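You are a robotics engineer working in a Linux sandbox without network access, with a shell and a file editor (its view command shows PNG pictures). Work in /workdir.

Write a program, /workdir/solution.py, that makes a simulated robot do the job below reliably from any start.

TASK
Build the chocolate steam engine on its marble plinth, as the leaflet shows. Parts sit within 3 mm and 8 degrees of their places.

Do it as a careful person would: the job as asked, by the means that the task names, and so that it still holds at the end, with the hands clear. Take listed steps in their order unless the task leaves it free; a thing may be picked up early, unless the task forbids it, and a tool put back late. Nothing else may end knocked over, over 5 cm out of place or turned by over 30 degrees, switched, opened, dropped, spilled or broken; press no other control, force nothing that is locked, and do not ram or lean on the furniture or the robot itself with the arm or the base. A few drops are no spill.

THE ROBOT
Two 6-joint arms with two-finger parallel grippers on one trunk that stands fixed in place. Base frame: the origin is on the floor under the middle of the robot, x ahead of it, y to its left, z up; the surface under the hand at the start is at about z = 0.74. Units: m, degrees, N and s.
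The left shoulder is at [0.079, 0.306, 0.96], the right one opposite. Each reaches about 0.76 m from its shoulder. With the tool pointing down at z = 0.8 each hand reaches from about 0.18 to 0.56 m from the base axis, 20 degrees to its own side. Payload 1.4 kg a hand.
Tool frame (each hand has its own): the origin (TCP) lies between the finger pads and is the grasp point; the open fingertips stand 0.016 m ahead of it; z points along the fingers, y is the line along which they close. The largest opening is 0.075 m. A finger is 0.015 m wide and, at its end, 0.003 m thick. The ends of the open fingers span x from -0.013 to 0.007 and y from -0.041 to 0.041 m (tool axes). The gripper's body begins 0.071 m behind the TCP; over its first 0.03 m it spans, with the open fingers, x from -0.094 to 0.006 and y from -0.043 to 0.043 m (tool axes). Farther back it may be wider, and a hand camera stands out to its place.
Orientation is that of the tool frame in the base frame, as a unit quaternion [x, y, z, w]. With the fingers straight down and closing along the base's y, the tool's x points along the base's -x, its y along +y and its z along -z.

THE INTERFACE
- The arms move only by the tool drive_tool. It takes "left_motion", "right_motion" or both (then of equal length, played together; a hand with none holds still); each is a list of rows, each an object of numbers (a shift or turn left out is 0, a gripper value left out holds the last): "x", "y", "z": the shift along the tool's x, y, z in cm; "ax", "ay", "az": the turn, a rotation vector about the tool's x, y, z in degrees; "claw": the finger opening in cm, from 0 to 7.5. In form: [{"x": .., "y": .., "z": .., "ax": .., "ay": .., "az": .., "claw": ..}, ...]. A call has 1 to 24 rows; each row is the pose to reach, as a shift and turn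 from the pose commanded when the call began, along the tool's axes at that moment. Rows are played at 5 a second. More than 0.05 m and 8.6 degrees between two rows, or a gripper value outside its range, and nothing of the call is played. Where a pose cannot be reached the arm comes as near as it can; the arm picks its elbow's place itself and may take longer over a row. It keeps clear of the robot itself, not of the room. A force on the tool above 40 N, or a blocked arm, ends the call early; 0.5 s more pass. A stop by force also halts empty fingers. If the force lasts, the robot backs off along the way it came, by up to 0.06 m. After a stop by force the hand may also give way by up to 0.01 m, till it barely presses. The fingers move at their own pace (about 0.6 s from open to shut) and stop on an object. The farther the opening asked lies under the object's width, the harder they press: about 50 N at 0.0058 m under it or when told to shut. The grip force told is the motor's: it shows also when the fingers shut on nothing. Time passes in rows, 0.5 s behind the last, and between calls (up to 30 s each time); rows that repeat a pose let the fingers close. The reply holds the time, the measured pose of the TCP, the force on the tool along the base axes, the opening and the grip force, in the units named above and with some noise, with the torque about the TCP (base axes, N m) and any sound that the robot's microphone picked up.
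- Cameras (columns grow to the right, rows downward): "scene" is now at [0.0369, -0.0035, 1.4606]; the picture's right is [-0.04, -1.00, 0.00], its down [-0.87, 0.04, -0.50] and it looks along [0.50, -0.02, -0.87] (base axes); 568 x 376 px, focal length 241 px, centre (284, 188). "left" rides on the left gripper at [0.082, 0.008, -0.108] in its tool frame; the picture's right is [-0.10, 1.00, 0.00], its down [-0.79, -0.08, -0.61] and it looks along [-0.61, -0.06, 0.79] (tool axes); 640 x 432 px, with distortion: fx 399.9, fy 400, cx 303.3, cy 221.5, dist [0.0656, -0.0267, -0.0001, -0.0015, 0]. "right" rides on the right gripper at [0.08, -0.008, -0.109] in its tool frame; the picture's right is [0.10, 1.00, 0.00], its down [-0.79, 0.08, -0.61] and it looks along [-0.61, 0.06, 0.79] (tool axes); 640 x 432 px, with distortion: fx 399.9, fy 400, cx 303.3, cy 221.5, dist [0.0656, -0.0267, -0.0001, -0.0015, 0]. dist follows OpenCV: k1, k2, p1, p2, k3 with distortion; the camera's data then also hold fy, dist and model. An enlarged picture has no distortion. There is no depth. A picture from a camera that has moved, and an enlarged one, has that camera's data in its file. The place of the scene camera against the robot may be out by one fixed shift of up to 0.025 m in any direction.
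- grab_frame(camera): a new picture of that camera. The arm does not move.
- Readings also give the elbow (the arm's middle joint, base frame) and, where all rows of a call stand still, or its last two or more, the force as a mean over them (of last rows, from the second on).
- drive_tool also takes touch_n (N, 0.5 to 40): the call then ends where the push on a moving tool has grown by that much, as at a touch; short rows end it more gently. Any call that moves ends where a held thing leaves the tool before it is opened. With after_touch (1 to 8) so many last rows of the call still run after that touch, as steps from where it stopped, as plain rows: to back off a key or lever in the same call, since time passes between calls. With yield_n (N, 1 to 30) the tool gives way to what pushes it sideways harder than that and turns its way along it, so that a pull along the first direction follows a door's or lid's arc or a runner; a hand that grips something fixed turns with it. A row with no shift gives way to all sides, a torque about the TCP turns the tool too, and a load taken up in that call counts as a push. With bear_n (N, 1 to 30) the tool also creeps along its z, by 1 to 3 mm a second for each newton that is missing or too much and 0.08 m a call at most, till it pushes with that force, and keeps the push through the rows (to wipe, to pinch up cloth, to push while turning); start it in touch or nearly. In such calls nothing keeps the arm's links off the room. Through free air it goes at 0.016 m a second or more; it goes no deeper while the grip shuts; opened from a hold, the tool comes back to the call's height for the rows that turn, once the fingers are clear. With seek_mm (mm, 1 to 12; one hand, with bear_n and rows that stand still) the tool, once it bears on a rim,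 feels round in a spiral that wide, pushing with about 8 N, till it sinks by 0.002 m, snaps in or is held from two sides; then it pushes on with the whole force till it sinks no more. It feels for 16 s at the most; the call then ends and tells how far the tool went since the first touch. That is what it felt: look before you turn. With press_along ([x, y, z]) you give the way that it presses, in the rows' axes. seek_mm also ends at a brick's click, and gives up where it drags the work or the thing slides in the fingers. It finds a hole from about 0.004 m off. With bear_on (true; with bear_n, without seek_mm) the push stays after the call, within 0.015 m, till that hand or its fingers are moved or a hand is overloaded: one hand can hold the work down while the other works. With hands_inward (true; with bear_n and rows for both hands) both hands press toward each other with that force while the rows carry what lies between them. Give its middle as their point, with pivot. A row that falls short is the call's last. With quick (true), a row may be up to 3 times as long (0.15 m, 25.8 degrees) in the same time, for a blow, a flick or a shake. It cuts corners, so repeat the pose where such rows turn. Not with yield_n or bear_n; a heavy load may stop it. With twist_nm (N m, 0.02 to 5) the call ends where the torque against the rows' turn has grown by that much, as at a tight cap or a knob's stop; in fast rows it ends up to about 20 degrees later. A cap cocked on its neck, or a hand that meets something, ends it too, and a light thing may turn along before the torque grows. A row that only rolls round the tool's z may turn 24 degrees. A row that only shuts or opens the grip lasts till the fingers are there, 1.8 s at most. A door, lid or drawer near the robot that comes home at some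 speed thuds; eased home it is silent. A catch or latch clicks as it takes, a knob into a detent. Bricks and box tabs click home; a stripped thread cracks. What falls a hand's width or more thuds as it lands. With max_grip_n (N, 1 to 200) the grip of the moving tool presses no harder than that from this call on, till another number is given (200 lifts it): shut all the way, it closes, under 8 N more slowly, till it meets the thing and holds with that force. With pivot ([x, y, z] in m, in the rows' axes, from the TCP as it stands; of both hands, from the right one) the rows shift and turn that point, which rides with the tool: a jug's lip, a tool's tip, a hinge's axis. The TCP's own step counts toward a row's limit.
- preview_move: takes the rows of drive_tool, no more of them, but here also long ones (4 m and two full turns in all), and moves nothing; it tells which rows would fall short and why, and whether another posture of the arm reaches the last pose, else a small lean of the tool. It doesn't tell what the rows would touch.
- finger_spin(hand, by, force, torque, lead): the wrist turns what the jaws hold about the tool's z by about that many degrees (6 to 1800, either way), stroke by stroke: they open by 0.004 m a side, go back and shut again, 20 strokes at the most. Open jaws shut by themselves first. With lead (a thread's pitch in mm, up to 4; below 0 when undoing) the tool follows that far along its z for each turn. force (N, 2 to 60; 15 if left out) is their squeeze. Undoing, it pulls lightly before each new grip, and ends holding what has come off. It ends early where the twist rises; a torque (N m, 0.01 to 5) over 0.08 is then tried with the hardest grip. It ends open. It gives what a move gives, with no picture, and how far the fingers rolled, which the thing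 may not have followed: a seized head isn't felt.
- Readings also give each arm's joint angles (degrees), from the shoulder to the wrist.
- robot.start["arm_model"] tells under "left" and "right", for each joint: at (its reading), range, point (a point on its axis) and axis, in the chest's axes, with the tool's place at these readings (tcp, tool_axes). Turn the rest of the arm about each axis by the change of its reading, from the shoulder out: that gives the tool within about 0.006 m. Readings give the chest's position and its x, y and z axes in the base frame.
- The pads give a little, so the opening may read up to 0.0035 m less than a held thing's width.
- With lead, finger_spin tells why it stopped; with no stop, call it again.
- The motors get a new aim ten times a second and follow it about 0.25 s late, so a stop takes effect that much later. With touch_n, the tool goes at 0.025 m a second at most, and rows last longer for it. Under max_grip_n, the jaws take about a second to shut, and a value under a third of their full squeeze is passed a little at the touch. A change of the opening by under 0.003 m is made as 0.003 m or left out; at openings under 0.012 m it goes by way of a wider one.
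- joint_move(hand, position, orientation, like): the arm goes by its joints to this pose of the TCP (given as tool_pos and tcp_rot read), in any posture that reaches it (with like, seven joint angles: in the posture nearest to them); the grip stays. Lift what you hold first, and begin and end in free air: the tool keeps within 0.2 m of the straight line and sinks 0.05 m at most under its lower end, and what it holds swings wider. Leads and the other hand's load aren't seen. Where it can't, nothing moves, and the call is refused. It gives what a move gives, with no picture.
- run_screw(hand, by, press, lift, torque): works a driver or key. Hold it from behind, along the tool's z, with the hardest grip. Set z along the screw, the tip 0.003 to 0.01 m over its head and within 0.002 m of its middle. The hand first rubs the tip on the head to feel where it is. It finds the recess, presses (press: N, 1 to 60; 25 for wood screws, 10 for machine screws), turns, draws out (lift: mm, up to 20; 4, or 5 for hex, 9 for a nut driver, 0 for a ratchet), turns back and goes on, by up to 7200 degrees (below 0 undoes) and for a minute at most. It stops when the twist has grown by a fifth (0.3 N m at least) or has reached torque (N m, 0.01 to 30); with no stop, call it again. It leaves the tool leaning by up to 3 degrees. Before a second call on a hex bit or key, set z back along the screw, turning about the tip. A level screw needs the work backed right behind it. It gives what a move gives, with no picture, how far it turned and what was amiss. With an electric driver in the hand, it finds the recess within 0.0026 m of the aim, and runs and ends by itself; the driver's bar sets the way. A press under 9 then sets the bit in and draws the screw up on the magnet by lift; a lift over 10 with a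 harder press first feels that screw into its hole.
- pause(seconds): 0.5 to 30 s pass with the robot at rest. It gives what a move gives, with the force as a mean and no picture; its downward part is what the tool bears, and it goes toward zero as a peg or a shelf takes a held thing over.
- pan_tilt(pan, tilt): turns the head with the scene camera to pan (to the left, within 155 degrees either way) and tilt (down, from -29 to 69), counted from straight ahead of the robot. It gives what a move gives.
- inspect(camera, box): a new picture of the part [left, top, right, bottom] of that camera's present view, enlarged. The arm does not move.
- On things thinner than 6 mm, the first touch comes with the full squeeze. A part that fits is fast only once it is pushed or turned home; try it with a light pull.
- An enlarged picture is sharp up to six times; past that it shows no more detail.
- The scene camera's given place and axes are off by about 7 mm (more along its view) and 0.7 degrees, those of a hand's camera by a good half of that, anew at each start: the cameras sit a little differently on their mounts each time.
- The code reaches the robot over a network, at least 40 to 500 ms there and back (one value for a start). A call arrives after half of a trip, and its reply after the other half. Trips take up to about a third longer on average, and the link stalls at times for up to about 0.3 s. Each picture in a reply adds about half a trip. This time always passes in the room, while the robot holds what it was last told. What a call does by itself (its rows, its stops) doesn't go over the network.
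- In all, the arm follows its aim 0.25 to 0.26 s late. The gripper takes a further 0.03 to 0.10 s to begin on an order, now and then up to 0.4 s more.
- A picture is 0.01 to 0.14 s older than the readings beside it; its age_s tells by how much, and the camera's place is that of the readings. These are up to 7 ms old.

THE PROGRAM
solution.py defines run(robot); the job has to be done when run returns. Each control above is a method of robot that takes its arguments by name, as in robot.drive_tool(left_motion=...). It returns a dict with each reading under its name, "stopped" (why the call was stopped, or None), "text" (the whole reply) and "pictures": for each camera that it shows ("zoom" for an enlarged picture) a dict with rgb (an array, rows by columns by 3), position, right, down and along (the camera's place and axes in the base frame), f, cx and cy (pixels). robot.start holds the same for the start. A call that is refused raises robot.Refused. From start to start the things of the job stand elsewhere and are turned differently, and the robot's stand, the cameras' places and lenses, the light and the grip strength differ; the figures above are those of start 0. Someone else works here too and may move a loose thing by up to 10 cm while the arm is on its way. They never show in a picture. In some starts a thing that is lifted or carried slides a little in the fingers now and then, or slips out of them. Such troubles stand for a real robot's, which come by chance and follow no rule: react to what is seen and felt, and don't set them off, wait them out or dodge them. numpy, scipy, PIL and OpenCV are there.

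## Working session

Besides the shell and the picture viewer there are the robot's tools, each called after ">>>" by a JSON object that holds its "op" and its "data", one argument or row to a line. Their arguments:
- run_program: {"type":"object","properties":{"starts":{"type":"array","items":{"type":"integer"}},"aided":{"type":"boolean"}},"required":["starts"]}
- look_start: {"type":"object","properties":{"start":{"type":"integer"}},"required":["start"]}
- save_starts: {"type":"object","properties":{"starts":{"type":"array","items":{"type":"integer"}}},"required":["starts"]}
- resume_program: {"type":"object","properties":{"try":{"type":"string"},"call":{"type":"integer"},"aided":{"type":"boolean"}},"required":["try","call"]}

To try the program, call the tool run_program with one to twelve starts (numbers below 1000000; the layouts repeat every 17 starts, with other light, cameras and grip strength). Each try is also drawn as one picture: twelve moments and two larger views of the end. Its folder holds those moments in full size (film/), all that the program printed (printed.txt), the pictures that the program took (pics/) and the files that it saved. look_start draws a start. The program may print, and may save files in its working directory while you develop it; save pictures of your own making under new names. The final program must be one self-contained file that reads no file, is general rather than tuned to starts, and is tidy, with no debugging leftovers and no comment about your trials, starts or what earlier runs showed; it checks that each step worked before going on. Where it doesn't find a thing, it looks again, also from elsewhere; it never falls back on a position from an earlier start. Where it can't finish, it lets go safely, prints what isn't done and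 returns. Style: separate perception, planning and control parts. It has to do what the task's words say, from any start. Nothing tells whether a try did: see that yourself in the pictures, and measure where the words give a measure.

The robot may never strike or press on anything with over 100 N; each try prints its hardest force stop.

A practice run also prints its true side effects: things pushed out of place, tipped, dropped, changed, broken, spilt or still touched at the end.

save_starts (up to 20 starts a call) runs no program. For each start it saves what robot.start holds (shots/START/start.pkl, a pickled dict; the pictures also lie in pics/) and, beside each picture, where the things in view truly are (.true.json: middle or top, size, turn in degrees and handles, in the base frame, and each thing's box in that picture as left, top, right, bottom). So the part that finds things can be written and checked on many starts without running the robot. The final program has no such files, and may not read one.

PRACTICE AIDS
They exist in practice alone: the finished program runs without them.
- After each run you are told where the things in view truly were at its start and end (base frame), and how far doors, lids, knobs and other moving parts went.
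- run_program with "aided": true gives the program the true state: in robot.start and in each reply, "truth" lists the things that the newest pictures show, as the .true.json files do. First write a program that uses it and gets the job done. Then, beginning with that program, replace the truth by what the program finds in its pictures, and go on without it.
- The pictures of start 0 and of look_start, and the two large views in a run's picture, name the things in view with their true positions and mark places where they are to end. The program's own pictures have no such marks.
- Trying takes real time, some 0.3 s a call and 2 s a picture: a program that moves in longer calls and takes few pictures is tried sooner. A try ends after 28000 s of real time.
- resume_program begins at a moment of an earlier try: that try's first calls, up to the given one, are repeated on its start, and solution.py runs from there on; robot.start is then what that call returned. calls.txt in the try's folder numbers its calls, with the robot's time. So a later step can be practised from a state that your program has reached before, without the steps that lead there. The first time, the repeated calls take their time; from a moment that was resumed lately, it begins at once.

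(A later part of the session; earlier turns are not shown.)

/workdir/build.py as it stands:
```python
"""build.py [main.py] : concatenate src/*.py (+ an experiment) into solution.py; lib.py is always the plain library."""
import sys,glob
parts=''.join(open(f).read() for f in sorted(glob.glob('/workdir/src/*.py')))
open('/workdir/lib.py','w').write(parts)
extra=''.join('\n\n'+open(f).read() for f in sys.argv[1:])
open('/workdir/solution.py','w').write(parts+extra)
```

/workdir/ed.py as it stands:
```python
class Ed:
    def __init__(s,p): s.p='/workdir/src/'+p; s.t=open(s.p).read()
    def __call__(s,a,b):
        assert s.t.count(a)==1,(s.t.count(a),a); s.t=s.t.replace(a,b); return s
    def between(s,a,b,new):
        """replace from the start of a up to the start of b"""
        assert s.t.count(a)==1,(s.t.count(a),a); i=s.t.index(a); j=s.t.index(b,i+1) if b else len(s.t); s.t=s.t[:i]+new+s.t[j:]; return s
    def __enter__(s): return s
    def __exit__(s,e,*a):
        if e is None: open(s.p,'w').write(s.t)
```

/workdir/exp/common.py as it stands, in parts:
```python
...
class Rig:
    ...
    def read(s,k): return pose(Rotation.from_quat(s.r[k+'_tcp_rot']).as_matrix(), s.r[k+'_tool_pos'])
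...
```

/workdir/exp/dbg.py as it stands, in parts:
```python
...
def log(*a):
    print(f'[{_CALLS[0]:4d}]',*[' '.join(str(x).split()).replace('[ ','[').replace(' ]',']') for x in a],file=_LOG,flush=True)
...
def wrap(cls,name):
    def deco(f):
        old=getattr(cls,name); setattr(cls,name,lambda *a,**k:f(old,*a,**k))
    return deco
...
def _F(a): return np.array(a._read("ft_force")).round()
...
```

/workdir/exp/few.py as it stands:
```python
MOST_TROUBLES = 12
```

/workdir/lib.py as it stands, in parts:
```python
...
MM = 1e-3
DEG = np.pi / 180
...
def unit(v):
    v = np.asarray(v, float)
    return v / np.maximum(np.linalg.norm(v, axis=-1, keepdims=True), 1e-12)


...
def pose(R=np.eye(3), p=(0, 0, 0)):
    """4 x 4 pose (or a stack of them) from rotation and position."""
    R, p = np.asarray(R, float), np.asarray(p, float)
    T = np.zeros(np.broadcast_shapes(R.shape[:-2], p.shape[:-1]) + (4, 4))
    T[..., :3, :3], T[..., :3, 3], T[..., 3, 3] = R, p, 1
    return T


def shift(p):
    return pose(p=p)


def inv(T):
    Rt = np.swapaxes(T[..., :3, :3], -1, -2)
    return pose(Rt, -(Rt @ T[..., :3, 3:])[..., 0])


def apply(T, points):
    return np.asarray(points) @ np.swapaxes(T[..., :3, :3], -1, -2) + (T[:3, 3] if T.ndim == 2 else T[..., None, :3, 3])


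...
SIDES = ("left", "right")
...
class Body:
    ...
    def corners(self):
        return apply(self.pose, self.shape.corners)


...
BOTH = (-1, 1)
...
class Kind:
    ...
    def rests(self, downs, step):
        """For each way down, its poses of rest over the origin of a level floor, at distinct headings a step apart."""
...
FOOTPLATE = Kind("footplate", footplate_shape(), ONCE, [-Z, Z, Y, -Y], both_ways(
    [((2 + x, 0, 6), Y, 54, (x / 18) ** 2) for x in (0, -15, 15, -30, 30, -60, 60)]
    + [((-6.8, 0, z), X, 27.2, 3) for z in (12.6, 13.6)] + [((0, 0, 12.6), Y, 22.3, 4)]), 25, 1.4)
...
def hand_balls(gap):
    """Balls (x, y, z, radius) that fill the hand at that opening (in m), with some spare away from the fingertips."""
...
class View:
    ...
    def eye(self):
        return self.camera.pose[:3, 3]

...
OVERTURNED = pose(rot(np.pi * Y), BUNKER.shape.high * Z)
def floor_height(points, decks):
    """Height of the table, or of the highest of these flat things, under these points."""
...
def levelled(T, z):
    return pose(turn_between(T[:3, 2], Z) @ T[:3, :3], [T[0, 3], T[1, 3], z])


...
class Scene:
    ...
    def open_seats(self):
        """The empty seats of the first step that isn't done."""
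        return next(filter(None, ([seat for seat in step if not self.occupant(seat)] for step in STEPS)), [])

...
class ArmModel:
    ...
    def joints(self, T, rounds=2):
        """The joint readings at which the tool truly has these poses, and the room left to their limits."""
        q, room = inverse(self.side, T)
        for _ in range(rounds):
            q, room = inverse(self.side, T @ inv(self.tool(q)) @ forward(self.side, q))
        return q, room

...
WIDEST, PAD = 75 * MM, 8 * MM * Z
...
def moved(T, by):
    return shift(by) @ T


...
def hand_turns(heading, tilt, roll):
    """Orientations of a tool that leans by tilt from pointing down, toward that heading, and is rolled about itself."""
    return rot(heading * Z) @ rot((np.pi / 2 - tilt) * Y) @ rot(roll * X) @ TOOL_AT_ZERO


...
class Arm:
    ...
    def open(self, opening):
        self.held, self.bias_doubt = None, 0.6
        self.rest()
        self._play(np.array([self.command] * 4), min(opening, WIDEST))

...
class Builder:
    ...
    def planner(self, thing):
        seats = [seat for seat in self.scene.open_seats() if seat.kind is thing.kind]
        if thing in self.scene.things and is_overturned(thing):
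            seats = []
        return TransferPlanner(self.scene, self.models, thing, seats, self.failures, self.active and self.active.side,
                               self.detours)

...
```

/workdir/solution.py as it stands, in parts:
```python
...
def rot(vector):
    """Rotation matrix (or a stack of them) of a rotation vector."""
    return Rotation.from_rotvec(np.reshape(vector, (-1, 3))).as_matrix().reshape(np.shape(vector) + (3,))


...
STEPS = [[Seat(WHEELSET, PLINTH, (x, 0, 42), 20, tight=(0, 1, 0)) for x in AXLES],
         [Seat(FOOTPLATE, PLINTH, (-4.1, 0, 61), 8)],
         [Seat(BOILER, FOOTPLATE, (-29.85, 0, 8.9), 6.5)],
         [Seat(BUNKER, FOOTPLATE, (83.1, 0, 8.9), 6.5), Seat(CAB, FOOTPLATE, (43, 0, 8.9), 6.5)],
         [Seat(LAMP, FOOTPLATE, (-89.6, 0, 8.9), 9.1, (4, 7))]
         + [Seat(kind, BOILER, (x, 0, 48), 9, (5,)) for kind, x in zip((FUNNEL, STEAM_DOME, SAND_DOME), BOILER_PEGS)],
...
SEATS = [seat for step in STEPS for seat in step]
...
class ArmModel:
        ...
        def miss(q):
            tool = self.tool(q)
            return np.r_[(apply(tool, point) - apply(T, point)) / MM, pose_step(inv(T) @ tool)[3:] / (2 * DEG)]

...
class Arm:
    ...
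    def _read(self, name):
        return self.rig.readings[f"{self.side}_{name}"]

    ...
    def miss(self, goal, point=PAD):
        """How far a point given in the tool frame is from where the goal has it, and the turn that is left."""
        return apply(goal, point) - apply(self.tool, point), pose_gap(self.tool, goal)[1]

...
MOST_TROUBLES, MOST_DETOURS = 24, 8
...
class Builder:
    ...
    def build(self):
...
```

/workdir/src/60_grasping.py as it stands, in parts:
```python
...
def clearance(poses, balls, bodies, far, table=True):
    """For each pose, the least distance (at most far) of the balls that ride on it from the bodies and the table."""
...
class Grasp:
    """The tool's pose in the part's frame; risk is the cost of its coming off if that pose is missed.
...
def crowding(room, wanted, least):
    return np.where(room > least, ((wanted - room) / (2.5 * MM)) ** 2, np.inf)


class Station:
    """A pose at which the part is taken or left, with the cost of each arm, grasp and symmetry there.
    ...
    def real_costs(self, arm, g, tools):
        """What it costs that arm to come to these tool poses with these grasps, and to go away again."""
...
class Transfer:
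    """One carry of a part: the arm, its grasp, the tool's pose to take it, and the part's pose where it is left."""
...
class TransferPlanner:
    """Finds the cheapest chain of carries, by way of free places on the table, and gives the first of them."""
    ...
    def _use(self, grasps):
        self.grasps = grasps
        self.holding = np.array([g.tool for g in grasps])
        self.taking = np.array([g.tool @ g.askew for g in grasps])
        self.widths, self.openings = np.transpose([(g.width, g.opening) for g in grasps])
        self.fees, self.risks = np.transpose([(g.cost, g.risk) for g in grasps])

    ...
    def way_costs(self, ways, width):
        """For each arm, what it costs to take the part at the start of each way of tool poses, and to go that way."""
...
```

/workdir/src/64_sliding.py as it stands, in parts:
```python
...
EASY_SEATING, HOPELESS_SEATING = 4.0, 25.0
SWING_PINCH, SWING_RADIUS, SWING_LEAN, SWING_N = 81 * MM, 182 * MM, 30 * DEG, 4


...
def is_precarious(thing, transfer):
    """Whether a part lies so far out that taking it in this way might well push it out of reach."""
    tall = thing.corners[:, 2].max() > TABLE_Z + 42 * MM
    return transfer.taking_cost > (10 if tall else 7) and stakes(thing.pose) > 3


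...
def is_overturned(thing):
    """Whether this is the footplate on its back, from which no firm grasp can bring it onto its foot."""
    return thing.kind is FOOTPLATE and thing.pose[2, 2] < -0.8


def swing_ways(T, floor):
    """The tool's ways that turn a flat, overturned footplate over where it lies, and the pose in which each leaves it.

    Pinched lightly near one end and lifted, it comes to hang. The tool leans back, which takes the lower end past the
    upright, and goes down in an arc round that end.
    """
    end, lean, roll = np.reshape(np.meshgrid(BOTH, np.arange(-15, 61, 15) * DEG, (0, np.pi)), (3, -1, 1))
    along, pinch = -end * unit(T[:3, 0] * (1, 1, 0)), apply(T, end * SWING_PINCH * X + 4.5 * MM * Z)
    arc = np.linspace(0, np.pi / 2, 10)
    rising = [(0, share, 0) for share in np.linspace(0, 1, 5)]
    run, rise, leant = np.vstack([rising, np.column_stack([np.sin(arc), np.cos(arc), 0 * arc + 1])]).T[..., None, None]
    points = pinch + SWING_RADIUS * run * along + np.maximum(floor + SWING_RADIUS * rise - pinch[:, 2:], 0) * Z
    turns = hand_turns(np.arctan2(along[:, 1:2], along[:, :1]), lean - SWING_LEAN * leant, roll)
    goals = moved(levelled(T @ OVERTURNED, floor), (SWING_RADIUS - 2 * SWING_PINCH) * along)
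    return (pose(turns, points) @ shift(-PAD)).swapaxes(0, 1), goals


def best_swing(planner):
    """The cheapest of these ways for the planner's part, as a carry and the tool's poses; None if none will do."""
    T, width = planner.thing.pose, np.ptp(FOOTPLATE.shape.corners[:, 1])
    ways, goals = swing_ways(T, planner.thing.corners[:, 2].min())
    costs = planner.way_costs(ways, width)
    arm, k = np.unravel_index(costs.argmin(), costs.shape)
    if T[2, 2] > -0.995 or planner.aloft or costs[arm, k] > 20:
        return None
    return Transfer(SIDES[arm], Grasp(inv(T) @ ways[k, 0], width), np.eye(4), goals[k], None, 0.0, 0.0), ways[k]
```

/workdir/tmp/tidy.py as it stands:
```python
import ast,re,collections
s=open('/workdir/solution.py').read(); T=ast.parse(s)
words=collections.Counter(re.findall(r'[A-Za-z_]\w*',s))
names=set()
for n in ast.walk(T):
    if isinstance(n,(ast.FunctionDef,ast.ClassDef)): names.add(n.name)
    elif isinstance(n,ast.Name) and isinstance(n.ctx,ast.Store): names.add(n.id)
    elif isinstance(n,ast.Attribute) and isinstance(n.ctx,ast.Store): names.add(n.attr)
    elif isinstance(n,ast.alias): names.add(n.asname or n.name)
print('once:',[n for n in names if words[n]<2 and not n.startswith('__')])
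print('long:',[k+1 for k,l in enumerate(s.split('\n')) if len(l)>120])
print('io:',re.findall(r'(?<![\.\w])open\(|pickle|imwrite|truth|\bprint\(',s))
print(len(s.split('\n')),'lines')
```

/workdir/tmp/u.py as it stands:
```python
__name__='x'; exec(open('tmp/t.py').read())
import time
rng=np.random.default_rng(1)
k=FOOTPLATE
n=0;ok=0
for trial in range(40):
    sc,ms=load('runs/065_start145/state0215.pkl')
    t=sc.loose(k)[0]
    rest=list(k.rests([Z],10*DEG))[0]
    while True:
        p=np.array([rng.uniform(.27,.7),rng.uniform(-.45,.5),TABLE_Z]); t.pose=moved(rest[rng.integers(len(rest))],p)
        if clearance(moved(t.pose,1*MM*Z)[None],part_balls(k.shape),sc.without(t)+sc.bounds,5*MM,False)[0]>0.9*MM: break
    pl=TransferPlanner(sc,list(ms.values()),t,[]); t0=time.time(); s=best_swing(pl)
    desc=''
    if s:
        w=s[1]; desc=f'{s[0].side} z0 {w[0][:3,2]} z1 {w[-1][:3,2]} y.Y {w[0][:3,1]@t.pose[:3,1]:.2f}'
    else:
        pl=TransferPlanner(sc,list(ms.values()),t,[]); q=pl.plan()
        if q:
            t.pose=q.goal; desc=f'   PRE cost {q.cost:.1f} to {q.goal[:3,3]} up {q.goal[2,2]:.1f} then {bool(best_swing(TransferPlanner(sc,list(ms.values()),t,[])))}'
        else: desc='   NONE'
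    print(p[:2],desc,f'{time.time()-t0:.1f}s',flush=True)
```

View /workdir/runs/068_start162/film.png

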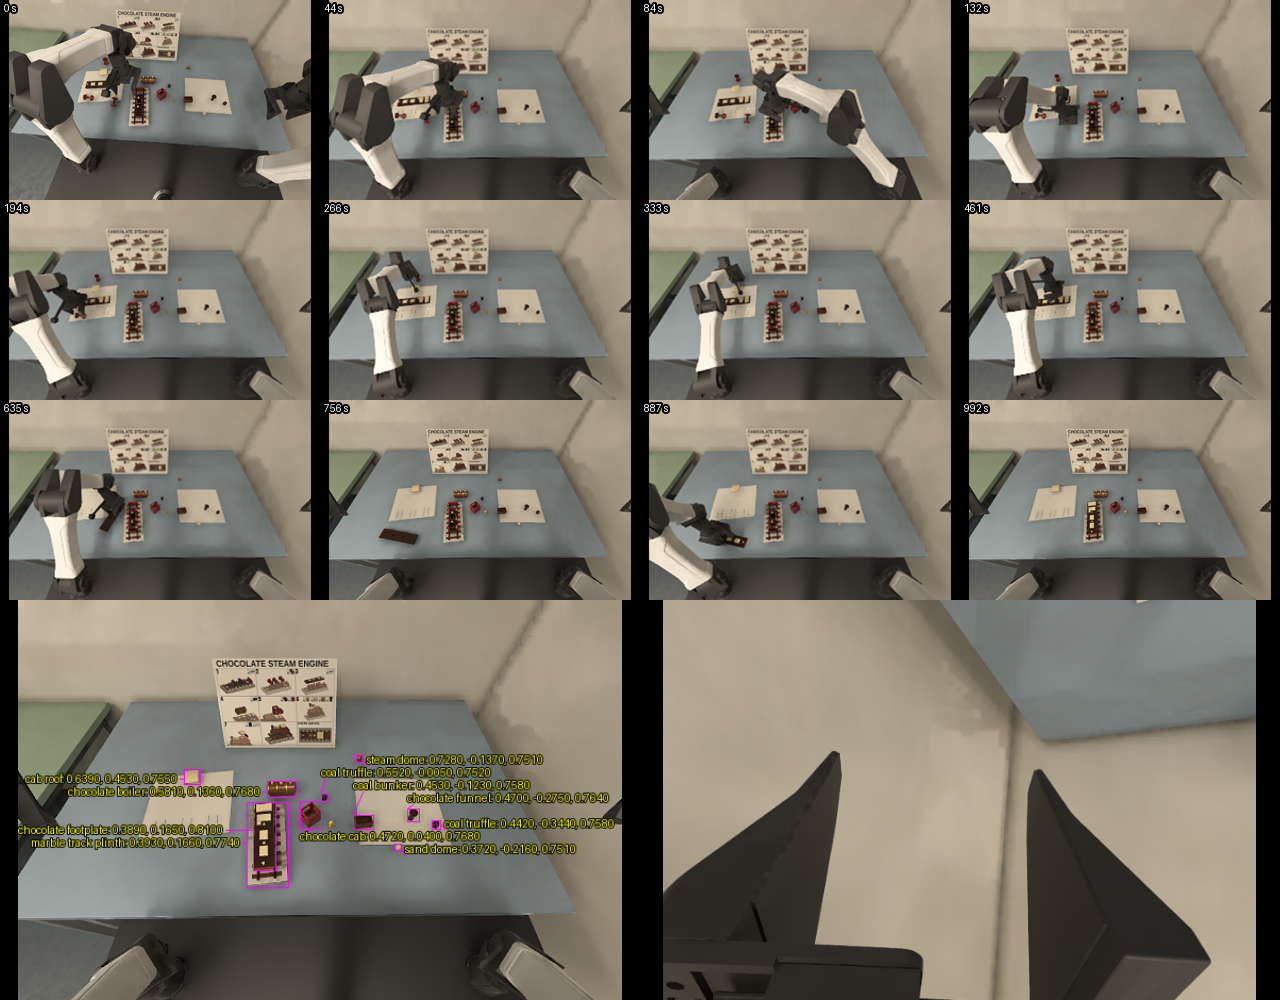

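```bash
cd /workdir; cat > tmp/e.py <<'EOF'
exec(open('/workdir/ed.py').read())
with Ed('64_sliding.py') as R:
    R("SWING_PINCH, SWING_RADIUS, SWING_LEAN, SWING_N = 81 * MM, 182 * MM, 30 * DEG, 4\n",
      "SWING_PINCH, SWING_RADIUS, SWING_FOOT, SWING_N = 81 * MM, 182 * MM, 10.5 * MM, 4\n")
    R.between("def swing_ways(T, floor):","def best_swing",'''def swing_ways(T, floor):
    """The tool's ways that turn a flat, overturned footplate over where it lies, and the pose in which each leaves it.

    Pinched lightly near one end and lifted, it comes to hang. The tool then leans back by more than the angle at which
    the pads' friction holds it, which takes its lower end past the upright, and goes down in an arc round that end.
    """
    end, lean, roll = np.reshape(np.meshgrid(BOTH, np.arange(-40, 41, 10), (0, np.pi)), (3, -1, 1))
    along = -end * unit(T[:3, 0] * (1, 1, 0))
    up = [(0, share, 15 + 20 * share) for share in np.linspace(0, 1, 5)]
    down = [(np.sin(angle * DEG), np.cos(angle * DEG), max(-35, angle / 2 - 60)) for angle in range(0, 91, 10)]
    run, rise, leant = np.transpose(up + down)[..., None, None]
    points = (T[:3, 3] * (1, 1, 0) + (SWING_RADIUS * run - SWING_PINCH) * along
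              + (floor + np.maximum(SWING_RADIUS * rise, SWING_FOOT)) * Z)
    turns = hand_turns(np.arctan2(along[:, 1:2], along[:, :1]), (lean + leant) * DEG, roll)
    goals = moved(levelled(T @ OVERTURNED, floor), (SWING_RADIUS - 2 * SWING_PINCH) * along)
    return (pose(turns, points) @ shift(-PAD)).swapaxes(0, 1), goals


''')
    R("    ways, goals = swing_ways(T, planner.thing.corners[:, 2].min())\n","    ways, goals = swing_ways(T, floor_height(planner.thing.corners, planner.boards).max())\n")
EOF
python3 tmp/e.py; python3 build.py; timeout 560 python3 -c "exec(open('tmp/u.py').read())" | awk '{print}' | cut -c1-100
```

```text
[0.34 0.47] left z0 [ 0.    0.42 -0.91] z1 [-0.   -0.09 -1.  ] y.Y 1.00 0.1s
[ 0.66 -0.41]    NONE 2.4s
[0.33 0.33] left z0 [ 0.    0.09 -1.  ] z1 [-0.   -0.42 -0.91] y.Y -1.00 0.1s
[0.31 0.36]    PRE cost 6.6 to [0.35 0.36 0.76] up -1.0 then True 1.5s
[ 0.39 -0.44]    PRE cost 6.2 to [ 0.44 -0.5   0.76] up -1.0 then False 1.3s
[0.36 0.34] left z0 [ 0.    0.09 -1.  ] z1 [-0.   -0.42 -0.91] y.Y -1.00 0.1s
[0.3  0.33]    PRE cost 6.6 to [0.35 0.36 0.76] up -1.0 then True 1.4s
[ 0.27 -0.2 ]    PRE cost 6.2 to [ 0.44 -0.5   0.76] up -1.0 then False 1.3s
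[ 0.33 -0.09]    PRE cost 6.2 to [ 0.44 -0.5   0.76] up -1.0 then False 1.3s
[0.3  0.01]    PRE cost 6.2 to [ 0.44 -0.5   0.76] up -1.0 then False 1.4s
[ 0.68 -0.07]    PRE cost 13.6 to [ 0.44 -0.5   0.76] up -1.0 then False 1.3s
[ 0.66 -0.43]    NONE 1.2s
[0.3  0.46] left z0 [ 0.06 -0.07 -1.  ] z1 [-0.27  0.32 -0.91] y.Y -1.00 0.1s
[0.34 0.45] left z0 [-0.03  0.08 -1.  ] z1 [ 0.14 -0.4  -0.91] y.Y -1.00 0.1s
[ 0.32 -0.11]    PRE cost 6.2 to [ 0.44 -0.5   0.76] up -1.0 then False 1.4s
[0.28 0.33]    PRE cost 6.6 to [0.35 0.36 0.76] up -1.0 then True 1.4s
[ 0.65 -0.05]    PRE cost 10.3 to [0.35 0.5  0.76] up -1.0 then True 1.4s
[0.31 0.43]    PRE cost 6.6 to [0.35 0.36 0.76] up -1.0 then True 1.4s
[ 0.34 -0.43]    PRE cost 6.2 to [ 0.44 -0.5   0.76] up -1.0 then False 1.3s
[ 0.3  -0.29] right z0 [ 0.    0.09 -1.  ] z1 [-0.   -0.42 -0.91] y.Y -1.00 0.1s
[0.68 0.17]    PRE cost 13.5 to [0.35 0.5  0.76] up -1.0 then True 1.4s
[0.39 0.42] left z0 [-0.04  0.25 -0.97] z1 [ 0.04 -0.25 -0.97] y.Y 1.00 0.1s
[ 0.69 -0.26]    PRE cost 11.9 to [ 0.44 -0.5   0.76] up -1.0 then False 1.3s
[ 0.69 -0.29]    PRE cost 9.1 to [ 0.44 -0.5   0.76] up -1.0 then False 1.3s
[ 0.29 -0.36]    PRE cost 6.2 to [ 0.44 -0.5   0.76] up -1.0 then False 1.3s
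[ 0.64 -0.4 ]    PRE cost 10.8 to [ 0.44 -0.5   0.76] up -1.0 then False 1.3s
[ 0.31 -0.08] right z0 [ 0.24  0.66 -0.71] z1 [ 0.09  0.24 -0.97] y.Y 1.00 0.2s
[0.34 0.42] left z0 [ 0.2  -0.17 -0.97] z1 [-0.2   0.17 -0.97] y.Y -1.00 0.1s
[ 0.68 -0.2 ]    PRE cost 20.3 to [ 0.44 -0.5   0.76] up -1.0 then False 1.2s
[ 0.28 -0.18] right z0 [ 0.    0.26 -0.97] z1 [-0.   -0.26 -0.97] y.Y 1.00 0.1s
[ 0.61 -0.43]    PRE cost 7.3 to [ 0.44 -0.5   0.76] up -1.0 then False 1.4s
[ 0.33 -0.14] right z0 [ 0.1   0.56 -0.82] z1 [ 0.02  0.09 -1.  ] y.Y -1.00 0.2s
[0.29 0.34]    PRE cost 6.6 to [0.35 0.36 0.76] up -1.0 then True 1.3s
[0.66 0.27]    PRE cost 8.2 to [0.35 0.5  0.76] up -1.0 then True 1.2s
[ 0.35 -0.38] right z0 [ 0.09  0.24 -0.97] z1 [-0.09 -0.24 -0.97] y.Y 1.00 0.1s
[0.33 0.05]    PRE cost 6.2 to [ 0.44 -0.5   0.76] up -1.0 then False 1.2s
[ 0.61 -0.11]    PRE cost 7.5 to [ 0.44 -0.5   0.76] up -1.0 then False 1.3s
[0.66 0.15]    PRE cost 7.9 to [0.35 0.5  0.76] up -1.0 then True 1.2s
[0.69 0.25]    PRE cost 8.9 to [0.35 0.5  0.76] up -1.0 then True 1.2s
[ 0.68 -0.24]    PRE cost 20.0 to [ 0.44 -0.5   0.76] up -1.0 then False 1.1s
```

```bash
cd /workdir; cat > tmp/e.py <<'EOF'
exec(open('/workdir/ed.py').read())
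with Ed('60_grasping.py') as R:
    R.between("    def way_costs(self, ways, width):","    def plan_slide","")
with Ed('64_sliding.py') as R:
    R.between("def is_overturned(thing):","def swing_ways",'''def is_overturned(kind, T):
    """Whether this is the footplate on its back, from which no firm grasp can bring it onto its foot."""
    return kind is FOOTPLATE and T[2, 2] < -0.8


''')
    R.between("def best_swing(planner):",None,'''class SwingPlanner(TransferPlanner):
    """Plans for the overturned footplate: a swing where it lies, or a carry to where there is room for one."""

    def _swing(self, T):
        """The cheapest swing from that pose, as a carry and the tool's way."""
        ways, goals = swing_ways(T, floor_height(apply(T, self.kind.shape.corners), self.boards).max())
        width, each = np.ptp(self.kind.shape.corners[:, 1]), np.arange(len(ways))
        self._use([Grasp(inv(T) @ way[0], width) for way in ways])
        station, costs = Station(self, T, source=True), np.zeros((len(SIDES), len(ways)))
        costs += crowding(clearance(ways, hand_balls(width), self.obstacles, 10 * MM, False).min(1), 10 * MM, 0)
        for arm, model in enumerate(self.models):
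            room = model.joints(ways, 1)[1].min(1)
            costs[arm] += np.where(room > 3 * DEG, 5 * np.maximum(1 - room / (15 * DEG), 0) ** 2, np.inf)
            if np.isfinite(costs[arm]).any():
                costs[arm] += station.real_costs(arm, each, ways[:, 0]) + station.real_costs(arm, each, ways[:, -1])
        arm, k = np.unravel_index(costs.argmin(), costs.shape)
        return Transfer(SIDES[arm], self.grasps[k], np.eye(4), goals[k], None, costs[arm, k], 0.0), ways[k]

    def _table_stations(self, rests):
        stations, grasps = super()._table_stations(rests[rests[:, 2, 2] < -0.9]), self.grasps
        for station in stations:
            station.fee += self._swing(station.pose)[0].cost
        self._use(grasps)
        return stations

    def plan_swing(self):
        """The carry and the tool's way that turn it over where it lies, or None."""
        transfer, way = self._swing(self.thing.pose)
        return (transfer, way) if transfer.cost < 20 and self.thing.pose[2, 2] < -0.997 and not self.aloft else None
''')
with Ed('80_task.py') as R:
    R.between('''    def planner(self, thing):''','''    @contextlib.contextmanager''','''    def planner(self, thing):
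        seats = [seat for seat in self.scene.open_seats() if seat.kind is thing.kind]
        history = self.failures, self.active and self.active.side, self.detours
        if is_overturned(thing.kind, thing.pose if thing in self.scene.things else self.origin):
            return SwingPlanner(self.scene, self.models, thing, [], *history)
        return TransferPlanner(self.scene, self.models, thing, seats, *history)

''')
    R("is_precarious(thing, transfer) or is_overturned(thing):","is_precarious(thing, transfer) or is_overturned(thing.kind, thing.pose):")
    R("if is_overturned(thing) and (swing := best_swing(self.planner(thing))):","if is_overturned(thing.kind, thing.pose) and (swing := self.planner(thing).plan_swing()):")
EOF
python3 tmp/e.py; python3 build.py; sed -i 's/best_swing(TransferPlanner(sc,list(ms.values()),t,\[\]))/SwingPlanner(sc,list(ms.values()),t,[]).plan_swing()/; s/best_swing(pl)/pl.plan_swing()/; s/pl=TransferPlanner/pl=SwingPlanner/g; s/range(40)/range(14)/' tmp/u.py;  timeout 560 python3 -c "exec(open('tmp/u.py').read())" | cut -c1-100
```

```text
[0.34 0.47] left z0 [ 0.    0.57 -0.82] z1 [ 0.    0.09 -1.  ] y.Y 1.00 0.1s
[ 0.66 -0.41]    NONE 4.3s
[0.33 0.33] left z0 [ 0.    0.09 -1.  ] z1 [-0.   -0.42 -0.91] y.Y -1.00 0.1s
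[0.31 0.36] left z0 [ 0.13  0.22 -0.97] z1 [-0.13 -0.22 -0.97] y.Y -1.00 0.1s
[ 0.39 -0.44]    PRE cost 7.9 to [ 0.38 -0.5   0.76] up -1.0 then True 3.6s
[0.36 0.34] left z0 [ 0.    0.09 -1.  ] z1 [-0.   -0.42 -0.91] y.Y -1.00 0.1s
[0.3  0.33]    PRE cost 8.4 to [0.35 0.36 0.76] up -1.0 then True 3.6s
[ 0.27 -0.2 ]    PRE cost 7.9 to [ 0.38 -0.5   0.76] up -1.0 then True 3.4s
[ 0.33 -0.09]    PRE cost 7.9 to [ 0.38 -0.5   0.76] up -1.0 then True 3.4s
[0.3  0.01]    PRE cost 7.9 to [ 0.38 -0.5   0.76] up -1.0 then True 3.5s
[ 0.68 -0.07]    PRE cost 15.6 to [ 0.38 -0.5   0.76] up -1.0 then True 3.5s
[ 0.66 -0.43]    NONE 3.4s
[0.3  0.46] left z0 [ 0.06 -0.07 -1.  ] z1 [-0.27  0.32 -0.91] y.Y -1.00 0.1s
[0.34 0.45] left z0 [-0.03  0.08 -1.  ] z1 [ 0.14 -0.4  -0.91] y.Y -1.00 0.1s
```

```bash
cd /workdir; ls runs | tail -3; sed -n '/^def is_overturned/,$p' src/64_sliding.py; grep -n "is_overturned\|SwingPlanner\|turn_over" src/80_task.py; cat exp/swing_dbg.py; python3 -c "exec(open('tmp/tidy.py').read())"
```

```text
067_start169
067_start170
068_start162
def is_overturned(kind, T):
    """Whether this is the footplate on its back, from which no firm grasp can bring it onto its foot."""
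    return kind is FOOTPLATE and T[2, 2] < -0.8


def swing_ways(T, floor):
    """The tool's ways that turn a flat, overturned footplate over where it lies, and the pose in which each leaves it.

    Pinched lightly near one end and lifted, it comes to hang. The tool then leans back by more than the angle at which
    the pads' friction holds it, which takes its lower end past the upright, and goes down in an arc round that end.
    """
    end, lean, roll = np.reshape(np.meshgrid(BOTH, np.arange(-40, 41, 10), (0, np.pi)), (3, -1, 1))
    along = -end * unit(T[:3, 0] * (1, 1, 0))
    up = [(0, share, 15 + 20 * share) for share in np.linspace(0, 1, 5)]
    down = [(np.sin(angle * DEG), np.cos(angle * DEG), max(-35, angle / 2 - 60)) for angle in range(0, 91, 10)]
    run, rise, leant = np.transpose(up + down)[..., None, None]
    points = (T[:3, 3] * (1, 1, 0) + (SWING_RADIUS * run - SWING_PINCH) * along
              + (floor + np.maximum(SWING_RADIUS * rise, SWING_FOOT)) * Z)
    turns = hand_turns(np.arctan2(along[:, 1:2], along[:, :1]), (lean + leant) * DEG, roll)
    goals = moved(levelled(T @ OVERTURNED, floor), (SWING_RADIUS - 2 * SWING_PINCH) * along)
    return (pose(turns, points) @ shift(-PAD)).swapaxes(0, 1), goals


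class SwingPlanner(TransferPlanner):
    """Plans for the overturned footplate: a swing where it lies, or a carry to where there is room for one."""

    def _swing(self, T):
        """The cheapest swing from that pose, as a carry and the tool's way."""
        ways, goals = swing_ways(T, floor_height(apply(T, self.kind.shape.corners), self.boards).max())
        width, each = np.ptp(self.kind.shape.corners[:, 1]), np.arange(len(ways))
        self._use([Grasp(inv(T) @ way[0], width) for way in ways])
        station, costs = Station(self, T, source=True), np.zeros((len(SIDES), len(ways)))
        costs += crowding(clearance(ways, hand_balls(width), self.obstacles, 10 * MM, False).min(1), 10 * MM, 0)
        for arm, model in enumerate(self.models):
            room = model.joints(ways, 1)[1].min(1)
            costs[arm] += np.where(room > 3 * DEG, 5 * np.maximum(1 - room / (15 * DEG), 0) ** 2, np.inf)
            if np.isfinite(costs[arm]).any():
                costs[arm] += station.real_costs(arm, each, ways[:, 0]) + station.real_costs(arm, each, ways[:, -1])
        arm, k = np.unravel_index(costs.argmin(), costs.shape)
        return Transfer(SIDES[arm], self.grasps[k], np.eye(4), goals[k], None, costs[arm, k], 0.0), ways[k]

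    def _table_stations(self, rests):
        stations, grasps = super()._table_stations(rests[rests[:, 2, 2] < -0.9]), self.grasps
        for station in stations:
            station.fee += self._swing(station.pose)[0].cost
        self._use(grasps)
        return stations

    def plan_swing(self):
        """The carry and the tool's way that turn it over where it lies, or None."""
        transfer, way = self._swing(self.thing.pose)
        return (transfer, way) if transfer.cost < 20 and self.thing.pose[2, 2] < -0.997 and not self.aloft else None
271:        if is_overturned(thing.kind, thing.pose if thing in self.scene.things else self.origin):
272:            return SwingPlanner(self.scene, self.models, thing, [], *history)
446:    def turn_over(self, thing, transfer, way):
463:        if transfer is None or is_precarious(thing, transfer) or is_overturned(thing.kind, thing.pose):
466:            if is_overturned(thing.kind, thing.pose) and (swing := self.planner(thing).plan_swing()):
467:                return self.turn_over(thing, *swing)
# ---- development add-on: pictures along the swing, and stop once the footplate is seated
_SW=[0]
@wrap(Builder,'turn_over')
def _(old,self,t,tr,way):
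    log('SWING',tr.side,tstr(t.pose),tstr(way[0]),'->',tstr(way[-1]),'goal',tstr(tr.goal)); old(self,t,tr,way); log('SWUNG',tstr(t.pose))
@wrap(Arm,'trace')
def _(old,self,poses,*a,**k):
    if len(poses)==8 or not STEPWISE: return old(self,poses,*a,**k)
    for part in np.split(poses,[2,4,5,7,9,11]):
        old(self,part,*a,**k); _SW[0]+=1; self.rig.call('pause',seconds=0.5)
        log('  swing',tstr(self.tool),'miss',self.miss(part[-1])[0]*1e3,'gap',self.gap,self._read('grasp_force'),_F(self))
        p=self.rig.call('grab_frame',camera=self.side)['pictures'][self.side]['rgb']
        cv2.imwrite(f'swing{_SW[0]:02d}.png',np.asarray(p)[...,::-1])
STEPWISE=True
del STEPS[2:]
once: []
long: []
io: ['open(', 'print(', 'print(', 'print(']
3272 lines
```

```bash
cd /workdir; cat > tmp/e.py <<'EOF'
exec(open('/workdir/ed.py').read())
with Ed('64_sliding.py') as R:
    R.between('''        transfer, way = self._swing(self.thing.pose)''',None,'''        transfer, way = self._swing(self.thing.pose)
        flat = self.thing.pose[2, 2] < -0.997 and not np.ptp(floor_height(self.thing.corners, self.boards))
        return (transfer, way) if flat and not self.aloft and transfer.cost < 20 else None
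''')
EOF
python3 tmp/e.py
cat > exp/swing_test.py <<'EOF'
# ---- development add-on: turn the footplate onto its back and over again, several times
FLIPS=[6]; MOST_DETOURS=40
STEPS[:]=[[SEATS[3]]]
def is_overturned(kind,T): return kind is FOOTPLATE and (T[2,2]<-0.8 or FLIPS[0]>0)
_sw=swing_ways
def swing_ways(T,floor):
    if T[2,2]<0: return _sw(T,floor)
    w,g=_sw(T@pose(rot(np.pi*X)),floor); w[:,0,2,3]-=2.3*MM; w[:,-1,2,3]+=4*MM
    return w,moved(g@pose(rot(np.pi*X)),16*MM*Z)
@wrap(Builder,'turn_over')
def _(old,self,t,tr,way):
    FLIPS[0]-=1; self.detours=0; old(self,t,tr,way)
@wrap(Watcher,'inspect_engine')
def _(old,self,arm): pass
@wrap(Builder,'__init__')
def _(old,self,robot): old(self,robot); self.sited=True
@wrap(Arm,'trace')
def _(old,self,poses,*a,**k):
    n=_CALLS[0]; old(self,poses,*a,**k)
    if len(poses)!=8: log('  swing end miss',self.miss(poses[-1])[0]*1e3,self._read('grasp_force'),_F(self))
EOF
cat > mk_swing.sh <<'EOF'
cd /workdir; python3 build.py exp/dbg.py exp/few.py exp/swing_dbg.py exp/swing_test.py
sed -i 's/rests\[rests\[:, 2, 2\] < -0.9\]/rests[np.abs(rests[:, 2, 2]) > 0.9]/; s/self.thing.pose\[2, 2\] < -0.997/abs(self.thing.pose[2, 2]) > 0.997/' solution.py
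EOF
bash mk_swing.sh; grep -c "abs(self.thing.pose\[2, 2\]) > 0.997\|np.abs(rests" solution.py
```

```text
2
```

>>> {"op": "run_program", "data": {
  "starts": [0,3]
}}

```text
start 0: the program ran to its end; ended at 1245 s after 776 calls; force stops 0; side effects: none; picture: runs/069_start0/film.png
truly, at the start (base frame, m): marble track plinth middle [0.492, -0.061, 0.774], turned -99.0 degrees; chocolate wheelset middle [0.56, 0.29, 0.763], turned -113.0 degrees; chocolate wheelset middle [0.287, 0.057, 0.757], turned -167.0 degrees; chocolate wheelset middle [0.332, 0.334, 0.757], turned -22.0 degrees; chocolate footplate middle [0.678, 0.377, 0.755], turned -7.0 degrees; chocolate boiler middle [0.669, 0.073, 0.768], turned 153.0 degrees; steam dome middle [0.605, -0.163, 0.751], turned 129.0 degrees; chocolate lamp middle [0.379, -0.262, 0.75], turned 96.0 degrees; chocolate cab middle [0.572, -0.379, 0.774], turned 86.0 degrees; cab roof middle [0.675, 0.283, 0.755], turned 143.0 degrees; coal bunker middle [0.513, -0.453, 0.758], turned -93.0 degrees; coal truffle middle [0.346, -0.347, 0.752], turned 6.0 degrees; coal truffle middle [0.464, -0.35, 0.758], turned -68.0 degrees; parts board middle [0.578, 0.271, 0.745], turned -88.0 degrees; parts board middle [0.58, -0.345, 0.743], turned -90.0 degrees
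truly, at the end (base frame, m): marble track plinth middle [0.493, -0.065, 0.774], turned -99.0 degrees; chocolate wheelset middle [0.565, 0.285, 0.763], turned -111.0 degrees; chocolate wheelset middle [0.287, 0.057, 0.757], turned -167.0 degrees; chocolate wheelset middle [0.278, 0.356, 0.757], turned 158.0 degrees; chocolate footplate middle [0.493, -0.06, 0.81], turned -98.0 degrees; chocolate boiler middle [0.669, 0.073, 0.768], turned 153.0 degrees; chocolate funnel middle [0.646, -0.517, 0.758], turned -164.0 degrees; steam dome middle [0.605, -0.163, 0.751], turned 129.0 degrees; chocolate lamp middle [0.379, -0.262, 0.75], turned 96.0 degrees; chocolate cab middle [0.572, -0.379, 0.774], turned 86.0 degrees; cab roof middle [0.681, 0.285, 0.755], turned 145.0 degrees; coal bunker middle [0.513, -0.453, 0.758], turned -93.0 degrees; coal truffle middle [0.346, -0.347, 0.752], turned 6.0 degrees; coal truffle middle [0.464, -0.35, 0.758], turned -68.0 degrees
Trouble: the part has slipped out of the fingers.
Trouble: the part has slipped out of the fingers.
Trouble: the part has slipped in the fingers.
Trouble: the part has slipped in the fingers.
Trouble: the part has slipped out of the fingers.
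Trouble: the part has slipped out of the fingers.
Not in place: wheelset, wheelset, wheelset, boiler, bunker, cab, lamp, funnel, steam dome, sand dome, truffle, truffle, roof.

start 3: the program ran to its end; ended at 1076 s after 608 calls; force stops 0; side effects: none; picture: runs/069_start3/film.png
truly, at the start (base frame, m): marble track plinth middle [0.401, 0.135, 0.774], turned 7.0 degrees; chocolate wheelset middle [0.489, 0.493, 0.763], turned 154.0 degrees; chocolate wheelset middle [0.485, 0.263, 0.76], turned 144.0 degrees; chocolate wheelset middle [0.684, 0.2, 0.757], turned -56.0 degrees; chocolate footplate middle [0.58, 0.399, 0.755], turned -90.0 degrees; chocolate boiler middle [0.687, 0.098, 0.768], turned 169.0 degrees; chocolate funnel middle [0.353, 0.023, 0.758], turned -106.0 degrees; steam dome middle [0.592, -0.097, 0.757], turned 77.0 degrees; sand dome middle [0.552, -0.016, 0.748], turned -136.0 degrees; chocolate cab middle [0.585, 0.085, 0.768], turned -46.0 degrees; cab roof middle [0.52, 0.577, 0.749], turned 123.0 degrees; coal bunker middle [0.492, -0.089, 0.756], turned -171.0 degrees; coal truffle middle [0.508, 0.018, 0.752], turned 10.0 degrees; coal truffle middle [0.555, -0.184, 0.758], turned -164.0 degrees; parts board middle [0.574, -0.225, 0.743], turned -78.0 degrees; parts board middle [0.58, 0.395, 0.745], turned -90.0 degrees
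truly, at the end (base frame, m): marble track plinth middle [0.401, 0.135, 0.774], turned 7.0 degrees; chocolate wheelset middle [0.489, 0.493, 0.763], turned 154.0 degrees; chocolate wheelset middle [0.485, 0.263, 0.76], turned 144.0 degrees; chocolate wheelset middle [0.684, 0.2, 0.757], turned -56.0 degrees; chocolate footplate middle [0.397, 0.135, 0.81], turned 7.0 degrees; chocolate boiler middle [0.687, 0.098, 0.768], turned 169.0 degrees; chocolate funnel middle [0.353, 0.023, 0.758], turned -106.0 degrees; steam dome middle [0.592, -0.097, 0.757], turned 77.0 degrees; chocolate cab middle [0.585, 0.085, 0.768], turned -46.0 degrees; cab roof middle [0.52, 0.577, 0.749], turned 123.0 degrees; coal bunker middle [0.492, -0.089, 0.756], turned -171.0 degrees; coal truffle middle [0.508, 0.018, 0.752], turned 10.0 degrees; coal truffle middle [0.555, -0.184, 0.758], turned -164.0 degrees
Trouble: the part has slipped out of the fingers.
Trouble: the part has slipped out of the fingers.
Trouble: the part has slipped out of the fingers.
Trouble: the part has slipped in the fingers.
Trouble: the part has slipped in the fingers.
Trouble: the part has slipped out of the fingers.
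Not in place: wheelset, wheelset, wheelset, boiler, bunker, cab, lamp, funnel, steam dome, sand dome, truffle, truffle, roof.
```

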